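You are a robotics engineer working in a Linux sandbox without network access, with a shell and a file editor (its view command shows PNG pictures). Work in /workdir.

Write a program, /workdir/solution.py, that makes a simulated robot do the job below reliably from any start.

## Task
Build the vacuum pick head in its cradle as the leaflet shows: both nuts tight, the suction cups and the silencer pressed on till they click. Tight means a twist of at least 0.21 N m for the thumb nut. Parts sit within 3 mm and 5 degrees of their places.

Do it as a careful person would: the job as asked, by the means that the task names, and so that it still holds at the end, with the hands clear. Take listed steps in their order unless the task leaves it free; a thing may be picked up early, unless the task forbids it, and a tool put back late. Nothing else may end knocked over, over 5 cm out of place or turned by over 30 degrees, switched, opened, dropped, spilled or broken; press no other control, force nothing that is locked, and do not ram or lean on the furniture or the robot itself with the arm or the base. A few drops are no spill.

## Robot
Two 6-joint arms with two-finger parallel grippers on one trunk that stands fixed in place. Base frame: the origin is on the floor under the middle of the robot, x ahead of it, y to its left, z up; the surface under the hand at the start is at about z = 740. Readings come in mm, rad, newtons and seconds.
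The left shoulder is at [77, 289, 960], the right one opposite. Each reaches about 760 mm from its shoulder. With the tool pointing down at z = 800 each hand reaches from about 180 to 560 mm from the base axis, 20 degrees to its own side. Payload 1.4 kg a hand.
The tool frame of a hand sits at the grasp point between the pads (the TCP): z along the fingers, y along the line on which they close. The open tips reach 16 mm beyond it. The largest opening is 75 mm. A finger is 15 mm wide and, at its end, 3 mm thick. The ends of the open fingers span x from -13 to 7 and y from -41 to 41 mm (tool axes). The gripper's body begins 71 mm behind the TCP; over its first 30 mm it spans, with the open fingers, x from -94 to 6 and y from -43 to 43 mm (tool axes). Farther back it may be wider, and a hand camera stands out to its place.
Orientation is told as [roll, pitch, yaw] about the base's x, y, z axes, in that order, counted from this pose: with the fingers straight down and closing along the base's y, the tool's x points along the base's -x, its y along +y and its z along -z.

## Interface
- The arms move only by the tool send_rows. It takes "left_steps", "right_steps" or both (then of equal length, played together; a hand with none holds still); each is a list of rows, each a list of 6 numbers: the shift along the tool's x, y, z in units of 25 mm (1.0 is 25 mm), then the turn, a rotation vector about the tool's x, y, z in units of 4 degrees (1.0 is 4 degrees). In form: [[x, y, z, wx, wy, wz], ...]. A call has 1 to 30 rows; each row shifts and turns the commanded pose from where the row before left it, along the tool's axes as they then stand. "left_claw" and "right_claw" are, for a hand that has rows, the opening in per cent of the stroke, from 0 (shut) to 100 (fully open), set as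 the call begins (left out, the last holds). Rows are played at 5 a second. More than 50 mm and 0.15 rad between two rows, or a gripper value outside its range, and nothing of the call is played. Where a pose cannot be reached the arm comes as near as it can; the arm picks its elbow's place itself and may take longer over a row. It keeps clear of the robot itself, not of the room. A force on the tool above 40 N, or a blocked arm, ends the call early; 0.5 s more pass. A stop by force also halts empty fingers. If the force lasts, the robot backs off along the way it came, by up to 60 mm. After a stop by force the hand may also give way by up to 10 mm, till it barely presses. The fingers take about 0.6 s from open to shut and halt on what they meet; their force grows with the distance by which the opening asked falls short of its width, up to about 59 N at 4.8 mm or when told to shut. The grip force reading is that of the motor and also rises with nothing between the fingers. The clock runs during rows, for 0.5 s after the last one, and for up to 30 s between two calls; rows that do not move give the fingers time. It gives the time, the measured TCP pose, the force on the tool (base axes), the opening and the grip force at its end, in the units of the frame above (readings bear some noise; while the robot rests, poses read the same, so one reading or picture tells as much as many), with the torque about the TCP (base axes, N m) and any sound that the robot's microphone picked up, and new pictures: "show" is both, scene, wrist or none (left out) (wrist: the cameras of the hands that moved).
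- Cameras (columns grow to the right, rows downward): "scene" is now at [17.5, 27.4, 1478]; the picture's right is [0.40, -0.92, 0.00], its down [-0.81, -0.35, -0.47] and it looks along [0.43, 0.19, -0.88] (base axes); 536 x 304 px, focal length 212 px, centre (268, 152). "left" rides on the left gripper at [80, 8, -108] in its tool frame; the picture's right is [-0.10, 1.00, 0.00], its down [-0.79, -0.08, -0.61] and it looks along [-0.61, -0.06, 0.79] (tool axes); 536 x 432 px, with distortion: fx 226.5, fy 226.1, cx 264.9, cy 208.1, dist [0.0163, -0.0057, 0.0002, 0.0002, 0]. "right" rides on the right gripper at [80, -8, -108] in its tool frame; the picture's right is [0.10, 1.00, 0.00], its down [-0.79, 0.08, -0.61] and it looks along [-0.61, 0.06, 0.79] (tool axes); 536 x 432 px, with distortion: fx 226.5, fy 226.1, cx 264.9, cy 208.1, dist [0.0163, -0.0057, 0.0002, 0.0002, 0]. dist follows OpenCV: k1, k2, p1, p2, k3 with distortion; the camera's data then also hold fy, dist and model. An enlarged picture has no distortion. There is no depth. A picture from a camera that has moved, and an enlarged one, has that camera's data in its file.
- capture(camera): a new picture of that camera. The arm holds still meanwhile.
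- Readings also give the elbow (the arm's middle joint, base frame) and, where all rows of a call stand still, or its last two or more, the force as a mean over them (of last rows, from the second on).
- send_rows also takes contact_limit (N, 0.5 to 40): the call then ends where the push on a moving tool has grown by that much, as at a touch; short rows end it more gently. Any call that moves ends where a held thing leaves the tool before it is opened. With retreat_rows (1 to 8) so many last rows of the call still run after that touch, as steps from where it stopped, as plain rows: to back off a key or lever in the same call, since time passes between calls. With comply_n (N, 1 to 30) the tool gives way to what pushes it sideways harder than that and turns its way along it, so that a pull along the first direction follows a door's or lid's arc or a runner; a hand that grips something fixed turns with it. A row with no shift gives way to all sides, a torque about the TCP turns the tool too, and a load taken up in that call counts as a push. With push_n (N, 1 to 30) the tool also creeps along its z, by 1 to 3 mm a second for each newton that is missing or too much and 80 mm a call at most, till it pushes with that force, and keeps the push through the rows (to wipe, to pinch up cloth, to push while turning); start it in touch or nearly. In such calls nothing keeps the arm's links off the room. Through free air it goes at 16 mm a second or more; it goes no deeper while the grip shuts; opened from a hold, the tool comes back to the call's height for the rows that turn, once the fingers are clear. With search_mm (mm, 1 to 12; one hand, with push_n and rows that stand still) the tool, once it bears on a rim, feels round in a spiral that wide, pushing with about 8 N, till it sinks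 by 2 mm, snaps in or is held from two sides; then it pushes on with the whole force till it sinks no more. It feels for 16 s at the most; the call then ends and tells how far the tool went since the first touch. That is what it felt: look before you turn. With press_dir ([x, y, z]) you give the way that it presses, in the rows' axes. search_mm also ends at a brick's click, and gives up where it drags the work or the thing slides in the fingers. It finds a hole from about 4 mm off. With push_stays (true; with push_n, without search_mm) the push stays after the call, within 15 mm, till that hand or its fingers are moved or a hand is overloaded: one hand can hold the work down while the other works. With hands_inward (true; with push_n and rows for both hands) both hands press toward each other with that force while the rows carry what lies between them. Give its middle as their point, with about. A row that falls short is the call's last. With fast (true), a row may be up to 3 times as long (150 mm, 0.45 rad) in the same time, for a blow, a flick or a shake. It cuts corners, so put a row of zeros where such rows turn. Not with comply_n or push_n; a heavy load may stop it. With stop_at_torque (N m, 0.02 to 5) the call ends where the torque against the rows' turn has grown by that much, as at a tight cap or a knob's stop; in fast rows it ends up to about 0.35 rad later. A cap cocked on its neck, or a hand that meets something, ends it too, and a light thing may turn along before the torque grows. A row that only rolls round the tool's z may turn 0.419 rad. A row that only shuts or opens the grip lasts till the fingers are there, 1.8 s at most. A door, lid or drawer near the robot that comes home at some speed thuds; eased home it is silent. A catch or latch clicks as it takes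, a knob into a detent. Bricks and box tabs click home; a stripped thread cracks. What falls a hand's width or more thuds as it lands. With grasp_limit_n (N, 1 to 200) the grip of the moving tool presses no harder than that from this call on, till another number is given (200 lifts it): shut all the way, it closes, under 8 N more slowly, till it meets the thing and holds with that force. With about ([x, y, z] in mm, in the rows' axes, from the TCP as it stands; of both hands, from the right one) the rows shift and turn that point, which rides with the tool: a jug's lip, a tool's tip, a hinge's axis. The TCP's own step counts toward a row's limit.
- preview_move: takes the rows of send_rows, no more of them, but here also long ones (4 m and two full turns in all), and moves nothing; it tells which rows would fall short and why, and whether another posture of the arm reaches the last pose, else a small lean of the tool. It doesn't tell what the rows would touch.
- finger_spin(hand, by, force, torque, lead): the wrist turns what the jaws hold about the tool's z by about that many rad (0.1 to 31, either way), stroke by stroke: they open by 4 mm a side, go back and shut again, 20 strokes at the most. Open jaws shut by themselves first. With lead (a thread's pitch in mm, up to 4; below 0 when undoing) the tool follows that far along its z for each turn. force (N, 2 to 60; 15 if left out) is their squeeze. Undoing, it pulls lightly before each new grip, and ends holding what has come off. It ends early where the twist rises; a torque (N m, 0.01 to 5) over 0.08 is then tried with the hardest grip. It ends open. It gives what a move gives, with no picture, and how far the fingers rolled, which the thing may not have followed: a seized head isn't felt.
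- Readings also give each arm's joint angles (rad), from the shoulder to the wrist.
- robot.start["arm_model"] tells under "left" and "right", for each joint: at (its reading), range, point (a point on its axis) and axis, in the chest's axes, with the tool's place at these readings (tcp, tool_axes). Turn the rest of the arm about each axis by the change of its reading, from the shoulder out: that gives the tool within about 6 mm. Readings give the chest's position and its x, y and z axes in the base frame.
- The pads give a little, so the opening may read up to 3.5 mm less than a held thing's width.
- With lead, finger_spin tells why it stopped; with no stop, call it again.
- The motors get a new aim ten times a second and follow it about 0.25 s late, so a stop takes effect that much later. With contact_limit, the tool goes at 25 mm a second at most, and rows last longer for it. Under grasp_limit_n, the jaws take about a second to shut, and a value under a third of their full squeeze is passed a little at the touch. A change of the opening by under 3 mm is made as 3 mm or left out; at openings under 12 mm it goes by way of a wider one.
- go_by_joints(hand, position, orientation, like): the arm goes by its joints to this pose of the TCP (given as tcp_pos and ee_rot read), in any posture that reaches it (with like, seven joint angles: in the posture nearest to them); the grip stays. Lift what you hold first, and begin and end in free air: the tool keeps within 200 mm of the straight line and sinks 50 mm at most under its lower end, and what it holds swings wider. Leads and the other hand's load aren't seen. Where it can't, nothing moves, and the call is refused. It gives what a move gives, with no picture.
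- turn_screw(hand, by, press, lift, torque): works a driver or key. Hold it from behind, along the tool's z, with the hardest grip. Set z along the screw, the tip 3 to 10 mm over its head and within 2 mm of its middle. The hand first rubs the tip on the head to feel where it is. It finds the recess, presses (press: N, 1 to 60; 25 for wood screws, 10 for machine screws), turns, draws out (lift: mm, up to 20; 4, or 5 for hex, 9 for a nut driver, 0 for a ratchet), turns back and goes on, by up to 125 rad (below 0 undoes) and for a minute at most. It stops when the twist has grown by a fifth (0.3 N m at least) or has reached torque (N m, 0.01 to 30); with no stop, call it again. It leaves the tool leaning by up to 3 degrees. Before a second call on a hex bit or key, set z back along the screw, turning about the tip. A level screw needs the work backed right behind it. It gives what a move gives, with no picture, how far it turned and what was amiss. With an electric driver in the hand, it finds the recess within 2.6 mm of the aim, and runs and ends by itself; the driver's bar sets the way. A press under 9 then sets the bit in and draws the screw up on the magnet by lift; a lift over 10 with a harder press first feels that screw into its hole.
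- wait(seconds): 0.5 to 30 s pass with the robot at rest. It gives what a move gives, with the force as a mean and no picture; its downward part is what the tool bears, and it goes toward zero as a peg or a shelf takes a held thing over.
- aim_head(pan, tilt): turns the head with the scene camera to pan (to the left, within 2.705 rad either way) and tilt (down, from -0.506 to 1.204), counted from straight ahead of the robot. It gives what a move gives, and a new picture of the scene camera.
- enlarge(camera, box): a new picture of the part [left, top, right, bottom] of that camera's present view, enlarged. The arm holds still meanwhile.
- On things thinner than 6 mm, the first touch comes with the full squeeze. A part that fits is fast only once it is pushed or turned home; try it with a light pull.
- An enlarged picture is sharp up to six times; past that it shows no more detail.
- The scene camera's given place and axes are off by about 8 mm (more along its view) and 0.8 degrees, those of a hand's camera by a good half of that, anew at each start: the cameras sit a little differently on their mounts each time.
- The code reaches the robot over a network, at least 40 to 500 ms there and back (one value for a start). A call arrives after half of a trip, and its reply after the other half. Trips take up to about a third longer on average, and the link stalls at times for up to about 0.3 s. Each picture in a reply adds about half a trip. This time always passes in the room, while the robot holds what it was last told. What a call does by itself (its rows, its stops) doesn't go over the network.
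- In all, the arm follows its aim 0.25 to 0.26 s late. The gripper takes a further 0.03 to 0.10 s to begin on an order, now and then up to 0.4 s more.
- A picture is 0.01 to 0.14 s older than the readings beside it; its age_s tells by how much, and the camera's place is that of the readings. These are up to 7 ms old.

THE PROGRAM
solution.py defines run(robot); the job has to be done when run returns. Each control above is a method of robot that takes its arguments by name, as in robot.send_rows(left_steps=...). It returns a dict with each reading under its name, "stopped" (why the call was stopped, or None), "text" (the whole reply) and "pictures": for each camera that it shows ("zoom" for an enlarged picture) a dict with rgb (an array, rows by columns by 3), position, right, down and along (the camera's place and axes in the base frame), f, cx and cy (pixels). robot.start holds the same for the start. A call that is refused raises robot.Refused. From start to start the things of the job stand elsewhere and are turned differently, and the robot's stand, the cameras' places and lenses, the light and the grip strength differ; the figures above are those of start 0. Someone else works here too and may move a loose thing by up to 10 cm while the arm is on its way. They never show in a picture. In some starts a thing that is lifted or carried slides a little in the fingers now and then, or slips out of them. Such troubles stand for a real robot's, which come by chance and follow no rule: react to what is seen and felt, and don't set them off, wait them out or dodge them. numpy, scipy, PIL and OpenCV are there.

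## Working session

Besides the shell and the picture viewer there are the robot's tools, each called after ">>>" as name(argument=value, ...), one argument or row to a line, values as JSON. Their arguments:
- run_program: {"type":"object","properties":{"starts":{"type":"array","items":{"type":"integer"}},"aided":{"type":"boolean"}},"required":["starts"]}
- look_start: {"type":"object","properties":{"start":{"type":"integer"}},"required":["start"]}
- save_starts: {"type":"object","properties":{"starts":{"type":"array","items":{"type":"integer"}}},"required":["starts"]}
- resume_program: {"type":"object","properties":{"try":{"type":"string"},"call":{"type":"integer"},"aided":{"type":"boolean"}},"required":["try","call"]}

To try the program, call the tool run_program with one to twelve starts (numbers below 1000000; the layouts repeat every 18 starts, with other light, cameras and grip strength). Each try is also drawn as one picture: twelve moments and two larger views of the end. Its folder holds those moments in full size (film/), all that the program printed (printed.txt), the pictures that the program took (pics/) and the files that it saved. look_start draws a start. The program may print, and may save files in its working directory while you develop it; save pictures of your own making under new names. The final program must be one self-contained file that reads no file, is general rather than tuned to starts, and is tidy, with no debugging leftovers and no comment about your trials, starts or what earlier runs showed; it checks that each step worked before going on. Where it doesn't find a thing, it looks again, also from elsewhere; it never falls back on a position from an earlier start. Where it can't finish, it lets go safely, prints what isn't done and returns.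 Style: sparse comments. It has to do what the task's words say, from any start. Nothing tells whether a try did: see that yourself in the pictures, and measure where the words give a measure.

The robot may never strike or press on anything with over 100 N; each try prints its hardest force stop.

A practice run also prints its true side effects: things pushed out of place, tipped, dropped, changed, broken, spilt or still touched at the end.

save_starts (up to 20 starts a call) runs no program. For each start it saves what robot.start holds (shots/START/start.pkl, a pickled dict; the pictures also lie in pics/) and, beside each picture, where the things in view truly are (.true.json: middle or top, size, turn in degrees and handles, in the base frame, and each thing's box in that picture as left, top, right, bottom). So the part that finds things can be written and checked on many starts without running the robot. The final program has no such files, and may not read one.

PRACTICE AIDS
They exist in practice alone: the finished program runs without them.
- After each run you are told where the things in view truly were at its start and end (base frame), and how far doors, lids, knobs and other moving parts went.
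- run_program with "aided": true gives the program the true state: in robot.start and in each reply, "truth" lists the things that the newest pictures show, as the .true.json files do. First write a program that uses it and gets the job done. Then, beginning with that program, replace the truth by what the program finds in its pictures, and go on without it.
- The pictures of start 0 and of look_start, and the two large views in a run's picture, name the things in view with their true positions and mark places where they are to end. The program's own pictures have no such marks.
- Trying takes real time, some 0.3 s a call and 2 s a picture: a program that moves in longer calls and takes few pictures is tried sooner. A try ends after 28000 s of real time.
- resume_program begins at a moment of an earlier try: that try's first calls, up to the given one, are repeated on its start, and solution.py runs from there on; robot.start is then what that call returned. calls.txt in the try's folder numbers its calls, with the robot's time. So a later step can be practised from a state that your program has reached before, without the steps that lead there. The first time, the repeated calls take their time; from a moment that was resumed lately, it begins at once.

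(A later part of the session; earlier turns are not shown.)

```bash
        self.built = self.all("cradle")
        self.seek(list(SMALL), self.gather(view, self.AREA, SMALL))
E
rm src/g_job.py
cat > src/h_hand.py <<'E'


# ---------------------------------------------------------------- handling parts

# the pinch's height on the part and depth along the fingers, the part's width there, the squeeze (N)
GRIPS = {"bar": (18, 8, 30, 200), "manifold": (14, 8, 44, 200), "plate": (4.5, 12.5, 44, 200),
         "filter": (7.5, 13.7, 14, 15), "stem": (30, 8, 10, 200), "cartridge": (32, 10, 12, 40),
         "nut": (11, 11, 30, 200), "silencer": (16, 8, 16, 45), "cup": (17, 8, 20, 32)}
# for grips across a part: the pinch's height, and the lean (degrees) from which the part rights itself
CROSSWISE = {"filter": (5, 22), "stem": (31, 3), "cartridge": (31, 4), "nut": (9.5, 20), "silencer": (15, 14), "cup": (15, 14)}
WEIGHTS = {"bar": 3.0, "manifold": 3.5, "plate": 1.5}
ANY_PITCH = [None, 0] + [s * a for a in (10, 20, 30, 40, 44, 48, 52, 56, 62, 75, 90, 105, 120, 135) for s in (1, -1)]


class Grip:
    """A way to hold a part: by its sides, the fingers pitched (degrees) against its axis, or without a pitch by its ends."""

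    def __init__(self, kind, pitch):
        height, self.depth, self.width, self.force = GRIPS[kind]
        self.pitch, lean = pitch, 0
        if pitch is None:
            self.width, self.depth, self.force = SHAPES[kind].hi[2], 11.5, 15
            height = self.width / 2
            self.taking = self.leaving = about(EX, np.pi / 2) @ about(EY, np.pi / 2) @ DOWNWARD
        else:
            if abs(pitch) > 35:
                height, lean = CROSSWISE[kind]
                bite = min(5.5, 0.43 * self.width)
                self.depth = 16 - (bite - 5.6 * abs(np.cos(pitch * DEG))) / abs(np.sin(pitch * DEG))
            self.taking, self.leaving = (about(EY, -a * DEG) @ DOWNWARD for a in (pitch, pitch - np.sign(pitch) * lean))
        self.point = height * UP
        self.gap = max(self.width, 2 * SHAPES[kind].hi[1] * (kind != "bar")) + 14


class Handling(Stock):
    def stances(self, arm, thing, grip, leaving=False, ignore=None):
        """Costs and poses of the hand for all the sides from which it could take the thing, or leave it here."""
        azimuths = np.array([0, np.pi]) if thing.kind in LONG else heading(thing.R[2]) + np.arange(36) * 10 * DEG
        R = thing.R @ about(UP, azimuths) @ (grip.leaving if leaving else grip.taking)
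        p = thing.world(grip.point) - grip.depth * R[:, :, 2] + 2 * leaving * UP
        cost = np.full(len(p), np.inf)
        i = np.flatnonzero((R[:, 2, 2] < -0.45) & (np.abs(R[:, 2, 1]) < 0.4) & (norm(flat(p - arm.kin.base)) < 720))
        if len(i):
            q = arm.solve(p[i], R[i])
            above = q + arm.kin.joints(p[i] + self.lift(thing) * UP, R[i]) - arm.kin.joints(p[i], R[i])
            margin = np.minimum(arm.kin.margin(q), arm.kin.margin(above))
            effort = (12 * np.maximum(0.25 - margin, 0) + 0.25 * q[:, 5] ** 2 + 0.5 * (q[:, 4] - np.pi / 2) ** 2
                      + 4 * np.abs(R[i, 2, 1]) + 8 * (1 + R[i, 2, 2]))
            cost[i] = np.where(margin < 0.04, np.inf, effort)
        i = np.flatnonzero(np.isfinite(cost))
        if len(i):
            points = hand_skin(grip.width + 9 if leaving else grip.gap)
            need = np.clip(0.06 * norm((points - grip.depth * UP)[:, ::2]), 1.2, 8)
            d = self.distance((points @ R[i].transpose(0, 2, 1) + p[i, None]).reshape(-1, 3), [thing, ignore, arm.held], 20)
            room = (d.reshape(len(i), -1) / need).min(1)
            cost[i] += np.where(room < 0.5, np.inf, 0.8 * np.maximum(2.5 - room, 0) ** 2)
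        return cost, p, R

    def stance(self, *arguments):
        cost, p, R = self.stances(*arguments)
        k = cost.argmin()
        return cost[k], p[k], R[k]

    def transfer(self, thing, goals, pitches):
        """The cheapest (cost, arm, grip, goal) to bring a thing to one of the goals."""
        best = np.inf, None, None, None
        takes = [(self.stance(arm, thing, grip)[0] + 3 * (grip.pitch is None), arm, grip)
                 for arm in self.arms for grip in (Grip(thing.kind, pitch) for pitch in pitches)]
        for cost, arm, grip in sorted(takes, key=lambda take: take[0]):
            for goal in goals:
                if cost + 0.5 < best[0]:
                    total = cost + self.stance(arm, goal, grip, True, thing)[0]
                    if total < best[0]:
                        best = total, arm, grip, goal
        return best

    def lift(self, thing):
        return 55 if thing.kind in LONG else 35

    def look(self, arm, thing):
        """Fits a thing on the bench to a close picture, and tells whether it is there."""
        if thing.kind in LONG:
            view = arm.picture()
            free = Freedom([thing], thing.middle, [4, 4, 2, 0.004, 0.004, 0.03], thing.R)
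            snap(view, [thing], self.blockers(), free, [6, 6, 0, 0, 0, 0.03], 1.5)
            return refine([view], [thing], self.blockers(), [free], 4, 6) > 0.6
        view = arm.close_up(thing.corners, 12)
        free = loose(thing, rise=0.3 if thing.upright else 1.0)
        snap(view, [thing], self.blockers(), free, [10, 10, 0, 0, 0, 0], 1.0)
        return refine([view], [thing], self.blockers(), [free], 1.5, 5) > 0.6

    def slip(self, arm):
        p, R = arm.pose()
        return Freedom([arm.held], p + 10 * R[:, 2], [1.5, 0.5, 1.5, 0.01, 0.08, 0.01], R)

    def inspect(self, arm):
        """Fits the held thing to a close picture."""
        thing = arm.held
        view = arm.picture() if thing.kind in LONG else arm.close_up(thing.corners, 8)
        self.refit(arm, view)
        arm.hold(thing)

    def refit(self, arm, view):
        """Follows a thing that has slid or turned in the fingers."""
        hand = hand_parts(*arm.pose(), arm.gap)
        if refine([view], [arm.held], hand, [self.slip(arm)], 2.5, 5) < 0.75:
            before = arm.held.match, arm.held.p, arm.held.R
            arm.carry()
            free = self.slip(arm)
            snap(view, [arm.held], hand, free, [7, 0, 7, 0, 0.15 if arm.held.kind in LONG else 0.45, 0], 1.0)
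            if refine([view], [arm.held], hand, [free], 1.5, 5) < before[0] + 0.1:
                arm.held.match, arm.held.p, arm.held.R = before

    def pick(self, arm, thing, grip):
        self.use(arm)
        self.last, lift = thing, self.lift(thing)
        _, p, R = self.stance(arm, thing, grip)
        self.travel(arm, arm.solve(p + (lift + 10) * UP, R), grip.gap)
        self.locate(arm)
        before = thing.copy()
        if not self.look(arm, thing):
            raise Failed(f"the {thing.kind} is not where it was")
        Q = thing.R @ before.R.T if thing.kind in LONG else swing(before.axis, thing.axis)
        if abs(before.axis[2]) < 0.2:
            Q = about(UP, heading(thing.axis) - heading(before.axis))
        p, R = thing.world(grip.point) + Q @ (p - before.world(grip.point)), Q @ R
        self.origin = thing.copy()
        arm.reach(p + (min(thing.corners[:, 2].max() - p[2], 12) + 21) * UP, R, 2.0, slack=3)
        arm.reach(p, R, 1.2, 100 if thing.kind in LONG else 25, tries=3)
        arm.fingers(0, grip.force)
        if not grip.width - 4.5 < arm.gap < grip.width + 3:
            raise Failed(f"the {thing.kind} was missed")
        p, R = arm.pose()
        arm.hold(thing)
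        offset, Q = arm.grip
        side = Q[:, 1] if thing.kind in LONG else Q[:, 2] if grip.pitch is None else unit(EY - Q[:, 2] * Q[1, 2])
        centred = swing(side * np.sign(side[1]), EY) @ Q
        arm.grip = (offset + Q @ grip.point) * [1, 0, 1] - centred @ grip.point, centred
        arm.load, arm.way = WEIGHTS.get(thing.kind, 0.0), grip
        arm.glide(arm.line(p + lift * UP, R, 10))
        self.inspect(arm)

    def hand_for(self, arm, goal, R=None):
        """The hand's pose near orientation R that gives the held thing this pose."""
        offset, Q = arm.grip
        R = arm.pose()[1] if R is None else R
        if goal.kind in LONG:
            R = max((goal.R @ about(UP, a) @ Q.T for a in (0, np.pi)), key=lambda S: (S * R).sum())
        else:
            R = swing(R @ Q[:, 2], goal.axis) @ R
        return goal.p - R @ offset, R

    def release(self, arm, rise=30):
        arm.held, arm.load = None, 0.0
        arm.relax()
        arm.fingers(arm.gap + 11)
        p, R = arm.pose()
        arm.glide(arm.line(p + rise * UP, R, 10))

    def free_spots(self):
        """Places with room around them, the handiest first."""
        P = lattice(np.arange(230, 500, 12.0), np.arange(-260, 340, 12.0), [MAT + 5])
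        room = np.min([t.shape.distance(t.local(P)) for t in self.things if t.kind != "mat"], 0)
        levels = np.array([ground(P + d, self.things) for d in lattice([-32, 32], [-32, 32], [0])])
        P[:, 2] = levels[0]
        far = np.max([norm(flat(P - arm.kin.base)) for arm in self.arms], 0)
        merit = np.minimum(room, 90) - 0.25 * np.maximum(far - 430, 0)
        spots = []
        for k in np.argsort(-merit):
            if room[k] > 26 and np.ptp(levels[:, k]) == 0 and all(norm(P[k] - s) > 55 for s in spots):
                spots.append(P[k])
        return spots[:14]

    def put_down(self, arm, place):
        thing, grip = arm.held, arm.way
        R = self.stance(arm, place, grip, True)[2]
        pose = place.copy()
        pose.move(0, swing(place.axis, R @ grip.taking[2]), place.middle)
        pose.p[2] += place.corners[:, 2].min() - pose.corners[:, 2].min()
        p, R = self.hand_for(arm, pose, R)
        self.travel(arm, arm.solve(p + self.lift(thing) * UP, R), speed=0.7)
        self.locate(arm)
        self.inspect(arm)
        p, R = self.hand_for(arm, pose, R)
        arm.reach(p + 5 * UP, R, 2.5, tries=2)
        arm.play(arm.line(p - 1.5 * UP, R, 3))
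        self.release(arm, 35)
        thing.p, thing.R = place.p, place.R
        if not self.look(arm, thing):
            raise Failed(f"the {thing.kind} did not stay as it was put down")

    def direct(self, thing, goal):
        """The best way to take an upright thing straight to its goal, with the fingers as steep as the goal allows."""
        steep = 10 if thing.kind in ("filter", "nut") else 20
        if thing.kind in LONG or all(self.stance(arm, goal, Grip(goal.kind, pitch), True)[0] > 6
                                     for arm in self.arms for pitch in (0, steep)):
            steep = 30
        return self.transfer(thing, [goal], range(-steep, steep + 1, 10))

    def next_move(self, thing, goal):
        """A move that brings a part nearer to standing where a hand can take it to its goal."""
        spots = self.free_spots()
        standing = [Thing(thing.kind, spot) for spot in spots]
        handy = (t for t in standing if self.direct(t, goal)[0] < np.inf)
        plan = self.transfer(thing, list(islice(handy, 5)), ANY_PITCH)
        if plan[1] is None and not thing.upright:
            plan = self.transfer(thing, standing, ANY_PITCH)
        if plan[1] is None and not thing.upright:
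            radius = thing.shape.hi[1]
            lying = (posed(thing.kind, spot + radius * UP, unit(flat(arm.kin.base - spot))) for spot in spots for arm in self.arms)
            plans = (self.transfer(thing, [place], ANY_PITCH) for place in lying)
            plan = next((p for p in plans if p[1] and self.transfer(p[3], standing[:5], ANY_PITCH[8:20])[1]), plan)
        return plan

    def fetch(self, goal):
        """Ends with a part for this goal upright in a hand, and returns that arm."""
        for _ in range(5):
            if not self.spare(goal.kind):
                self.search(goal.kind)
            parts = sorted(self.spare(goal.kind), key=lambda t: (not t.upright, norm(t.p - goal.p)))
            for thing in parts:
                _, arm, grip, _ = self.direct(thing, goal) if thing.upright else (None,) * 4
                if arm:
                    self.pick(arm, thing, grip)
                    return arm
            for thing in parts if goal.kind in SMALL else []:
                _, arm, grip, place = self.next_move(thing, goal)
                if arm:
                    self.pick(arm, thing, grip)
                    self.put_down(arm, place)
                    break
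            else:
                break
        self.last = parts[0]
        raise Failed(f"the {goal.kind} cannot be taken from where it is")
E
cat > src/i_job.py <<'E'


# ---------------------------------------------------------------- the assembly

# part, places along the cradle, height when seated, height at which it first meets the work, the part that guides it
STEPS = (("bar", [0], 16, 22, "cradle"), ("manifold", [0], 38, 88, "bar"), ("filter", PORTS, 40.5, 62, "manifold"),
         ("stem", PORTS, 50.5, 62, "manifold"), ("cartridge", [0], 40.5, 62, "manifold"), ("plate", [0], 62, 88, "bar"),
         ("nut", STUDS, 70, 88, "bar"), ("silencer", [0], 79, 87.5, "cartridge"), ("cup", PORTS, 91, 99.5, "stem"))
ZERO = np.zeros(3)
TIGHT = 0.36


class Job(Handling):
    def work_seen(self, goal):
        """Copies of the built parts; all but the one that guides the next part may be off by their play."""
        kind = next(step[4] for step in STEPS if step[0] == goal.kind)
        parts = [t.copy() for t in self.built if t.kind != "filter"]
        guide = min((t for t in parts if t.kind == kind), key=lambda t: norm(flat(t.p - goal.p)))
        return parts, [on_plane(t, 0.5 if t.kind == "cradle" else 0.2, 0.002) for t in parts if t is not guide]

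    def sight(self, arm, goal, first=False):
        """Sees the held thing together with the work, and so where the one stands to the other."""
        thing = arm.held
        parts, play = self.work_seen(goal)
        if thing.kind in LONG:
            views = [arm.close_up(thing.world(lattice([-140, 70], [-45, 45], [-30, 20])), 5),
                     self.from_above(np.vstack([thing.corners, parts[0].corners]), 4)]
            play.append(Freedom(views[1:], goal.p, [2, 2, 6, 0.002, 0.002, 0.004]))
            spread = [5, 5, 2, 0.006, 0.006, 0.01]
        else:
            views = [arm.close_up(np.vstack([thing.corners, goal.p]), 16)]
            spread = [1.5, 1.5, 1.0, 0.003, 0.003, 0.005]
            self.refit(arm, views[0])
        hand = hand_parts(*arm.pose(), arm.gap)
        free = Freedom([views[0], thing] + hand, hand[2].p, spread, goal.R)
        blockers = hand + self.all("stand")
        if first and thing.kind in LONG:
            snap(views[1], [thing], blockers, free, [12, 0, 0, 0, 0, 0], 0.7)
        seen = refine(views, parts + [thing], blockers, [free, self.slip(arm)] + play, 2.0, 6)
        arm.grip = hand[2].local(thing.p), hand[2].R.T @ thing.R
        if seen > 0.5:
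            arm.learn(hand[2], free.doubt)
        arm.carry()
        return thing.match, seen

    def check(self, arm, thing, goal, rise=0):
        """Sees where a part that was let go sits on the work; None if it is not there."""
        view = self.locate(arm) if thing.kind in LONG else arm.close_up(np.vstack([thing.corners, goal.p]), 18)
        parts, play = self.work_seen(goal)
        hand = hand_parts(*arm.pose(), arm.gap)
        free = Freedom([view] + hand, hand[2].p, [1.5, 1.5, 1.0, 0.003, 0.003, 0.005])
        seat = Freedom([thing], thing.p, [0.3, 0.3, 4, 0.005, 0.005, 0.003])
        if rise:
            snap(view, [thing], parts + hand, seat, [0, 0, rise, 0, 0, 0], 0.8)
        if refine([view], parts + [thing], hand, [free, seat] + play, 2.5, 6) > 0.5:
            arm.learn(hand[2], free.doubt)
        return goal.local(thing.p) if thing.match > 0.5 else None

    def bring(self, arm, goal, height):
        p, R = self.hand_for(arm, goal, self.stance(arm, goal, arm.way, True)[2])
        self.travel(arm, arm.solve(p + height * UP, R), speed=0.7)
        self.locate(arm)
        self.sight(arm, goal, True)

    def miss(self, thing, goal):
        ends = [[-118, 0, 0], [118, 0, 0]] if thing.kind in LONG else [[0, 0, 0]]
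        return norm(flat(np.abs(goal.local(thing.world(ends))) - np.abs(ends))).max()

    def hover(self, arm, goal, shift, lean=ZERO, tolerance=1.0):
        """Holds the thing off its goal by a shift and a lean (degrees) in the goal's axes."""
        target = goal.copy()
        target.move(goal.R @ shift, turn(goal.R @ lean * DEG), goal.p)
        for _ in range(3):
            arm.reach(*self.hand_for(arm, target), tolerance, 100 if goal.kind in LONG else 25, 4, 3, slack=4)
            self.sight(arm, goal)
            if self.miss(arm.held, target) < 1.5 * tolerance:
                break

    def work(self, arm, goal, steps):
        """Leads the held thing through steps in touch: a shift, a turn (degrees) and a force each, in the goal's axes."""
        p, R = self.hand_for(arm, goal)
        shift, spin, force = np.array(steps, float).transpose(1, 0, 2) @ goal.R.T
        Q = turn(spin * DEG)
        q = arm.solve(goal.p + shift + Q @ (p - goal.p), Q @ R)
        arm.play(arm.leading(q) + arm.strain(q, force))
        return goal.local(arm.held.p)[2]

    def back_off(self, arm, height):
        arm.relax()
        p, R = arm.pose()
        arm.play(arm.line(p + height * UP, R, 4))

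    def lay_bar(self, arm, goal):
        """Dips one corner of the bar into its pocket, slides it against the walls and lays the bar flat."""
        for x, y in ((1, 1), (-1, -1), (1, -1), (-1, 1)):
            lean = np.array([-6 * y, 0.6 * x, 0])
            self.hover(arm, goal, np.array([-3 * x, -4.5 * y, 12]), lean, 1.4)
            self.work(arm, goal, [([-3 * x, -4.5 * y, z], lean, -push * UP) for z, push in ((8, 0), (5, 0), (3, 0), (3, 1))]
                      + [([x, -4.5 * y, 3], lean, [x * f, 0, -1.5]) for f in (0.5, 1.5, 2.5)]
                      + [([x, -0.5 * y, 3], lean, [x * (3 - f), y * f, -1.5]) for f in (0.5, 1.3, 2)]
                      + [([0, y, 1], 0.4 * lean, [x / 2, 1.5 * y, -3]), (ZERO, ZERO, [0, y / 2, -4]), (ZERO, ZERO, -4 * UP)])
            self.sight(arm, goal)
            if goal.local(arm.held.p)[2] < 1.5 and self.miss(arm.held, goal) < 2.5:
                return
            self.back_off(arm, 10)
        raise Failed("the bar would not go into its pockets")

    def enter(self, arm, goal, depth):
        """Sets the held thing on the rim and twists it in; lifts it and lines it up anew where it stays out."""
        long, bias, sunk = goal.kind in LONG, ZERO, depth - min(3, depth / 2)
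        for _ in range(8):
            self.hover(arm, goal, bias + (depth + (6 if long else 4)) * UP)
            twists = np.array([1, 0, -1, 0, 0.6, 0]) * (2.2 if long else 5)
            left = self.work(arm, goal, [(bias + (depth + z) * UP, ZERO, ZERO) for z in (1.5, -1, -3.5)]
                             + [(bias + (depth - 4) * UP, a * UP, -f * UP) for a, f in zip(twists, (0.5, 1, 1.5, 2, 2.5, 2.5))])
            if left < sunk - 2:
                return
            self.sight(arm, goal)
            off = goal.local(arm.held.p)
            if off[2] < sunk:
                return
            # on the rim its height is known, and with it the error along the line of sight
            line = (arm.anchored(arm.lens, *arm.pose()).p - arm.held.p) @ goal.R
            error = line / line[2] * np.clip(off[2] - depth, -2, 2) * (not long)
            bias = flat(np.clip(0.7 * error + 0.5 * (bias - off), -2, 2))
            self.back_off(arm, 7 if long else 5)
        raise Failed(f"the {goal.kind} would not go in")

    def feed(self, arm, goal):
        """Feeds the held thing down to its seat, and rocks it where it jams."""
        stalls = 0
        for _ in range(14):
            before = left = goal.local(arm.held.p)[2]
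            if before > 1:
                rock = [(before * UP, way * (1 + stalls), ZERO) for way in (EY, EX, -EY, -EX, EY / 2)] * (stalls > 0)
                heights = np.linspace(before, max(-2, before - 16), 5)
                push = [(heights[-1] * UP, ZERO, -(3 + stalls) * UP)] * int(heights[-1] < 0)
                left = self.work(arm, goal, rock + [(z * UP, ZERO, ZERO) for z in heights] + push)
            if left < 1.5 or before - left < 10:
                self.sight(arm, goal)
                if goal.local(arm.held.p)[2] < 1.5 + 0.3 * stalls:
                    return
            stalls = min(stalls + 1, 3) if before - left < 10 else 0
        raise Failed(f"the {goal.kind} jammed")

    def press(self, arm, goal, depth):
        for _ in range(3):
            arm.heard = ""
            self.enter(arm, goal, depth)
            for forces in ((4, 6, 8), (12, 15, 18), (20, 22), (25, 28)):
                z = goal.local(arm.held.p)[2]
                if z > depth - 4 and forces[0] > 10:
                    break
                self.work(arm, goal, [(z * UP, ZERO, -f * UP) for f in forces])
                if "snap" in arm.heard or "click" in arm.heard:
                    return
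            self.back_off(arm, depth + 4)
        raise Failed(f"the {goal.kind} did not click")

    def sweep(self, arm, nut):
        """Poses of the hand, relative to the nut and clockwise, for the longest stroke that it can make on it."""
        best = [], []
        for pitch in (0, 10, 20, -10, 30):
            cost, p, R = self.stances(arm, nut, Grip("nut", pitch))
            good = np.isfinite(cost) & (arm.kin.margin(arm.solve(p, R)) > 0.11)
            for first in range(36):
                run = (first - np.arange(22)) % 36
                run = run[np.cumprod(good[run]) > 0]
                if len(run) > len(best[0]):
                    best = p[run] - nut.p, R[run]
            if len(best[0]) > 11:
                break
        if len(best[0]) < 4:
            raise Failed("there is no room to turn the nut")
        i = np.unique(np.r_[0, 1:len(best[0]) - 1:2, len(best[0]) - 2, len(best[0]) - 1])
        return best[0][i], best[1][i]

    def tighten(self, arm, nut, goal):
        """Runs the nut down in strokes with a grip so light that it slips at the seat, then turns it to its torque."""
        p, R = self.sweep(arm, nut)
        arch = 7 * np.sin(np.linspace(0, np.pi, len(p)))[:, None] ** 0.5 * UP
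        self.travel(arm, arm.solve(nut.p + p[0] + 25 * UP, R[0]), 44)
        self.locate(arm)
        for stroke in range(int(130 / (0.33 * len(p))) + 3):
            arm.reach(nut.p + p[0], R[0], 2.0, tries=2)
            off = self.check(arm, nut, goal, 3 if stroke else 9)
            if off is None:
                raise Failed("the nut is not on its stud")
            nut.p, nut.R = goal.p + max(off[2], 0) * UP, goal.R
            arm.fingers(0, 10)
            q = arm.solve(nut.p + p, R)
            arm.play(q + arm.strain(q, -2 * UP), fast=True)
            print('   stroke', stroke, short(off), arm.twist, arm.gap, short(arm.pose()[0] - nut.p - p[-1]), short(arm.force), ROBOT[0].log[-1][2]['t'], extra_text())
            seated = arm.twist > 0.15 and off[2] < 3
            if not stroke:
                self.locate(arm)
            arm.fingers(44)
            arm.glide(list(arm.solve(nut.p + p + arch, R)[::-1]), fast=True)
            if seated and self.torque(arm, nut.p + p, R):
                return
        raise Failed("the nut did not get tight")

    def torque(self, arm, p, R):
        arm.reach(p[0], R[0], 2.0, tries=2)
        arm.fingers(0, 40)
        start, way = arm.q, np.diff(arm.solve(p[:2], R[:2]), axis=0)[0] / (10 * DEG)
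        angle = 0.0
        while angle < 0.6:
            angle += np.clip((TIGHT + 0.08 - arm.twist) / 8, 0.01, 0.05)
            arm.play([start + angle * way] * 2)
            print('   torque', round(angle, 3), round((arm.q - start) @ way / (way @ way), 3), arm.twist, extra_text())
            if arm.twist > TIGHT:
                break
        tight = arm.twist > TIGHT
        arm.relax()
        arm.fingers(44)
        return tight

    def drop_filter(self, arm, goal, depth):
        """The fingers cannot follow a filter into its hole: it is let go as deep as they allow."""
        rim = Thing("filter", goal.p + (depth - 3) * UP, goal.R)
        self.bring(arm, rim, 18)
        room = min(arm.held.local(f.corners)[:, 2].min() for f in hand_parts(*arm.pose(), arm.gap))
        if room < 2.5:
            raise Failed("the filter is held too deep")
        rim.p = goal.p + (depth - room) * UP
        self.enter(arm, rim, room)

    def seated(self, arm, thing, goal):
        thing.p, thing.R = goal.p, goal.R
        if thing.kind == "filter":
            rim = goal.p + 21.5 * UP
            view = arm.close_up(rim, 22)
            mask = coloured(view, "filter")
            spread = norm(view.at_height(view.pixels()[mask], rim[2]) - rim)
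            print('   filter px', (spread < 9).sum() / view.scale(rim) ** 2, (spread > 9).sum() / view.scale(rim) ** 2)
            return ((spread > 10) & (spread < 26)).sum() < 15 * view.scale(rim) ** 2
        off = self.check(arm, thing, goal)
        thing.p, thing.R = goal.p, goal.R
        return off is not None and norm(off) < 3

    def mount(self, goal, depth):
        """Fetches one part and puts it in its place."""
        kind = goal.kind
        arm = self.fetch(Thing(kind, goal.p + (depth - 3) * (kind == "filter") * UP, goal.R))
        thing = arm.held
        if kind == "filter":
            self.drop_filter(arm, goal, depth)
        else:
            self.bring(arm, goal, depth + {"plate": 28, "bar": 22, "manifold": 22}.get(kind, 14))
        if kind == "bar":
            self.lay_bar(arm, goal)
        elif kind in ("cup", "silencer"):
            self.press(arm, goal, depth)
        elif kind == "nut":
            self.enter(arm, goal, depth)
            self.release(arm, 20)
            self.tighten(arm, thing, goal)
        elif kind != "filter":
            if kind == "plate":
                self.hover(arm, goal, (depth + 17) * UP, tolerance=1.3)
            self.enter(arm, goal, depth)
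            self.feed(arm, goal)
        self.release(arm)
        if not self.seated(arm, thing, goal):
            raise Failed(f"the {kind} does not sit in its place")
        self.built.append(thing)
        self.last = None

    def recover(self):
        """Frees the hands after a mishap, and finds the part concerned anew."""
        lost = self.last
        for arm in self.arms:
            if arm.held is not None and arm.gap > 3:
                self.back_off(arm, 60 if arm.held.kind in LONG else 35)
                places = [self.origin] + [Thing(arm.held.kind, s) for s in self.free_spots() if arm.held.kind in SMALL]
                self.put_down(arm, min(places, key=lambda t: self.stance(arm, t, arm.way, True)[0]))
                lost = None
            elif arm.pose()[0][2] < 890:
                self.release(arm, 40)
            arm.held, arm.load = None, 0.0
        if lost in self.things:
            self.things.remove(lost)
            self.search(lost.kind, lost.p)

    def let_go(self):
        for arm in self.arms:
            try:
                if arm.held is not None or arm.pose()[0][2] < 870:
                    self.release(arm)
                self.park(arm)
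            except Failed as trouble:
                print(trouble)

    def attempt(self, goal, depth):
        for n in range(6):
            try:
                if n:
                    self.recover()
                return self.mount(goal, depth)
            except Failed as trouble:
                print(trouble)
        self.recover()
        raise Failed(f"the {goal.kind} could not be fitted")

    def build(self):
        todo = [(kind, x, z, rim - z) for kind, places, z, rim, _ in STEPS for x in places]
        try:
            self.survey()
            cradle = self.built[0]
            while todo:
                kind, x, z, depth = todo[0]
                self.attempt(Thing(kind, cradle.world([x, 0, z]), cradle.R), depth)
                todo.pop(0)
        except Failed as trouble:
            print(f"Stopped, as {trouble}. Not done: {', '.join(step[0] for step in todo)}.")
        self.let_go()


def run(robot):
    Job(robot).build()
E
python - <<'E'
from ed import *
sub('a','import cv2\n','from itertools import islice\n\nimport cv2\n')
sub('f','        self.built = []\n','        self.built = []\n        self.head = self.last = self.origin = None\n')
sub('f','''anchor = self.all("cradle" if arm is self.left else "rack")[0].p''','''anchor = self.all("cradle", "rack")[-(arm is self.right)].p''')
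sub('e','self.held, self.grip, self.load = None, None, 0.0','self.held, self.grip, self.way, self.load = None, None, None, 0.0')
fn('harness.py','traces','''
def traces():
    for n in('locate','look','pick','bring','enter','feed','press','lay_bar','tighten','check','seated','put_down','next_move','fetch','attempt','search','scan','recover','survey','travel'):trace(Job,n,n!='survey',(lambda s,a,t:f'{t.match:.2f}') if n=='look' else (lambda s,*a:f't={now()}') if n in('attempt','survey') else None)
    trace(Job,'examine',True,lambda s,*a:short(s.things[-3:]))
    trace(Job,'inspect',True,lambda s,a:f'{a.held.match:.2f} grip {short(a.grip[0])} {short(a.grip[1][:2,2]*57.3)}')
    trace(Job,'sight',True,lambda s,a,g,*_:f'off {short(g.local(a.held.p))} tilt {short(a.held.axis@g.R[:,:2]*57.3)} grip {short(a.grip[0])} {short(a.grip[1][:2,2]*57.3)}')
    trace(Job,'work',False,lambda s,a,g,*_:f'off {short(g.local(a.held.p))} F {short(a.force)} '+extra_text())
    trace(Arm,'reach',False,lambda s,p,R,*a:short(s.pose()[0]-p))
    trace(Arm,'fingers',False,lambda s,*a:s.gap)
def now():return [l[2]['t'] for l in ROBOT[0].log[1:] if isinstance(l[2],dict) and 't' in l[2]][-1]
''')
sub('harness.py',"f'g{np.degrees(x.pitch):.0f}'","f'g{x.pitch}'")
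sub('harness.py',"'reach','locate','inspect')","'reach','locate','inspect','examine','scan','check','seated','enter','feed','press','bring','fetch')")
sub('harness.py',"'truth','t:'","'truth','t:','stops so'")
sub('harness.py',"""        if isinstance(o,Logged):return 'robot'
""","""        if isinstance(o,Logged):return 'robot'
        if isinstance(o,np.ndarray) and o.size>100000:return 'Cnp'
""")
E
cat > exp.py <<'E'
def job(robot):
    b=Job(robot);c=[t['centre'][:2] for t in robot.start['truth'] if t['name']=='build cradle'][0]
    if list(c) in([401,290],[370,250]):
        b.survey();cr=b.built[0]
        for kind,places,z,rim,_ in STEPS:
            if kind in('cartridge','silencer') and c[0]==401 or kind in('filter','stem','cup') and c[0]==370:continue
            x=min(places,key=lambda x:abs(norm(cr.world([x,0,0])-b.left.kin.base)-430))
            b.attempt(Thing(kind,cr.world([x,0,z]),cr.R),rim-z)
        a=b.left;nut=[t for t in b.built if t.kind=='nut'][0];p,R=b.sweep(a,nut);b.use(a);b.travel(a,a.solve(nut.p+p[0]+25*UP,R[0]),44);b.locate(a)
        globals()['TIGHT']=1.5;b.torque(a,nut.p+p,R)
        a.fingers(0,40)
        for f in(5,10,15,20):a.play([a.q+a.strain(a.q,g*cr.R[:,1])[0] for g in(f-4,f-2,f)],fast=True);print(f,short(a.reading[0]),short(a.force))
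        a.relax();a.fingers(44)
    else:
        b.survey();print([short(t) for t in b.things if t.kind in('stem','cartridge') or not t.upright],{k:b.missing(k) for k in SMALL if b.missing(k)})
def run(robot):
    traces();harness(robot,job)
E
sh mk.sh
```

```text
(no output)
```

```bash
cd /workdir && ls && wc -l src/*.py && cat exp.py && cat harness.py
```

```text
__pycache__
ba.py
base0.py
calls.py
crop.py
dev.py
dev0.py
ed.py
exp.py
exp2.py
harness.py
kin.py
lg.sh
mk.sh
mont.py
pics
prof.py
runs
shots
show.py
show2.sh
solution.py
src
start0
t1.py
t10.py
t11.py
t12.py
t13.py
t14.py
t14.sh
t15.py
t16.py
t2.py
t20.py
t21.py
t22.py
t23.py
t24.py
t25.py
t26.py
t27.py
t3.py
t4.py
t5.py
t6.py
t7.py
t8.py
t9.py
tmp
vis0.py
   98 src/a_geom.py
  220 src/b_shapes.py
  204 src/c_vision.py
  313 src/d_find.py
  267 src/e_arm.py
  157 src/f_bench.py
  105 src/g_find.py
  235 src/h_hand.py
  321 src/i_job.py
 1920 total
def job(robot):
    b=Job(robot);c=[t['centre'][:2] for t in robot.start['truth'] if t['name']=='build cradle'][0]
    if list(c) in([401,290],[370,250]):
        b.survey();cr=b.built[0]
        for kind,places,z,rim,_ in STEPS:
            if kind in('cartridge','silencer') and c[0]==401 or kind in('filter','stem','cup') and c[0]==370:continue
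            x=min(places,key=lambda x:abs(norm(cr.world([x,0,0])-b.left.kin.base)-430))
            b.attempt(Thing(kind,cr.world([x,0,z]),cr.R),rim-z)
        a=b.left;nut=[t for t in b.built if t.kind=='nut'][0];p,R=b.sweep(a,nut);b.use(a);b.travel(a,a.solve(nut.p+p[0]+25*UP,R[0]),44);b.locate(a)
        globals()['TIGHT']=1.5;b.torque(a,nut.p+p,R)
        a.fingers(0,40)
        for f in(5,10,15,20):a.play([a.q+a.strain(a.q,g*cr.R[:,1])[0] for g in(f-4,f-2,f)],fast=True);print(f,short(a.reading[0]),short(a.force))
        a.relax();a.fingers(44)
    else:
        b.survey();print([short(t) for t in b.things if t.kind in('stem','cartridge') or not t.upright],{k:b.missing(k) for k in SMALL if b.missing(k)})
def run(robot):
    traces();harness(robot,job)


import pickle,time,traceback,sys,io,base64,zlib
np.set_printoptions(suppress=True,linewidth=200,precision=2)
class Logged:
    def __init__(s,r):s.r=r;s.start=r.start;s.Refused=r.Refused;s.log=[None]
    def __getattr__(s,name):
        def call(**k):
            try:r=getattr(s.r,name)(**k)
            except s.Refused as e:s.log.append((name,k,str(e)));raise
            d=dict(r);d['pictures']={c:{a:b for a,b in p.items() if a!='rgb'} for c,p in (r.get('pictures') or {}).items()}
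            s.log.append((name,k,d));return r
        return call
class Pk(pickle.Pickler):
    def persistent_id(s,o):
        if isinstance(o,Logged):return 'robot'
        if isinstance(o,np.ndarray) and o.size>100000:return 'Cnp'
        if isinstance(o,Shape):return 'S'+[k for k,v in SHAPES.items() if v is o][0]
        if isinstance(o,type) and globals().get(o.__name__) is o and o.__name__ not in('Rotation','ConvexHull'):return 'C'+o.__name__
def dumps(o):
    f=io.BytesIO();Pk(f).dump(o);return f.getvalue()
def loads(b,robot):
    u=pickle.Unpickler(io.BytesIO(b));u.persistent_load=lambda k:robot if k=='robot' else SHAPES[k[1:]] if k[0]=='S' else globals()[k[1:]]
    return u.load()
SNAPS=[];DEPTH=[0];ROBOT=[None];T0=time.time()
def short(x):
    if isinstance(x,(float,np.floating)):return f'{x:.2f}'
    if isinstance(x,(tuple,list)):return '('+' '.join(map(short,x[:6]))+')'
    if isinstance(x,Thing):return f'{x.kind}{x.p.round(1).tolist()}'.replace(' ','')+(f'/{np.degrees(np.arccos(min(1,x.axis[2]))):.1f}' if x.axis[2]<.9999 else '')
    if isinstance(x,Arm):return x.side[0].upper()
    if isinstance(x,View):return f'v{getattr(x,"score",0):.2f}'
    if isinstance(x,Grip):return f'g{x.pitch}'
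    if isinstance(x,np.ndarray):return str(x.round(1).tolist()).replace(' ','') if x.size<7 else 'R'
    return '' if x is None or isinstance(x,dict) else str(x)[:40]
def trace(cls,name,snap=False,extra=None):
    f=getattr(cls,name)
    def g(self,*a,**k):
        n=len(ROBOT[0].log);t=time.process_time()
        if snap and not any(isinstance(x,View) for x in a):SNAPS.append((name,n,dumps((self,a,k))))
        DEPTH[0]+=1;r='!'
        try:r=f(self,*a,**k);return r
        except Exception as e:r='!'+str(e);raise
        finally:
            DEPTH[0]-=1;t=time.process_time()-t
            try:x=extra(self,*a) if extra else ''
            except Exception:x='?'
            print(' '*DEPTH[0]+f'{n}-{len(ROBOT[0].log)-1}',name,short(a) if name not in('sight','work','reach','locate','inspect','examine','scan','check','seated','enter','feed','press','bring','fetch') else '','->',r if isinstance(r,str) else short(r),x,f'{t:.0f}s' if t>2 else '',flush=True)
    setattr(cls,name,g)
def text(k=-1):
    return ROBOT[0].log[k][2]['text']
def extra_text():
    return ' | '.join(l for l in text().split('\n') if not l.startswith(('right','left','chest','head','truth','t:','stops so')))[:400]
def harness(robot,f):
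    ROBOT[0]=r=Logged(robot)
    try:f(r)
    except Exception:traceback.print_exc(file=sys.stdout)
    pickle.dump((r.log,SNAPS),open('log.pkl','wb'));print('real',round(time.time()-T0),'cpu',round(time.process_time()));print(' '*3000)
def traces():
    for n in('locate','look','pick','bring','enter','feed','press','lay_bar','tighten','check','seated','put_down','next_move','fetch','attempt','search','scan','recover','survey','travel'):trace(Job,n,n!='survey',(lambda s,a,t:f'{t.match:.2f}') if n=='look' else (lambda s,*a:f't={now()}') if n in('attempt','survey') else None)
    trace(Job,'examine',True,lambda s,*a:short(s.things[-3:]))
    trace(Job,'inspect',True,lambda s,a:f'{a.held.match:.2f} grip {short(a.grip[0])} {short(a.grip[1][:2,2]*57.3)}')
    trace(Job,'sight',True,lambda s,a,g,*_:f'off {short(g.local(a.held.p))} tilt {short(a.held.axis@g.R[:,:2]*57.3)} grip {short(a.grip[0])} {short(a.grip[1][:2,2]*57.3)}')
    trace(Job,'work',False,lambda s,a,g,*_:f'off {short(g.local(a.held.p))} F {short(a.force)} '+extra_text())
    trace(Arm,'reach',False,lambda s,p,R,*a:short(s.pose()[0]-p))
    trace(Arm,'fingers',False,lambda s,*a:s.gap)
def now():return [l[2]['t'] for l in ROBOT[0].log[1:] if isinstance(l[2],dict) and 't' in l[2]][-1]
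```

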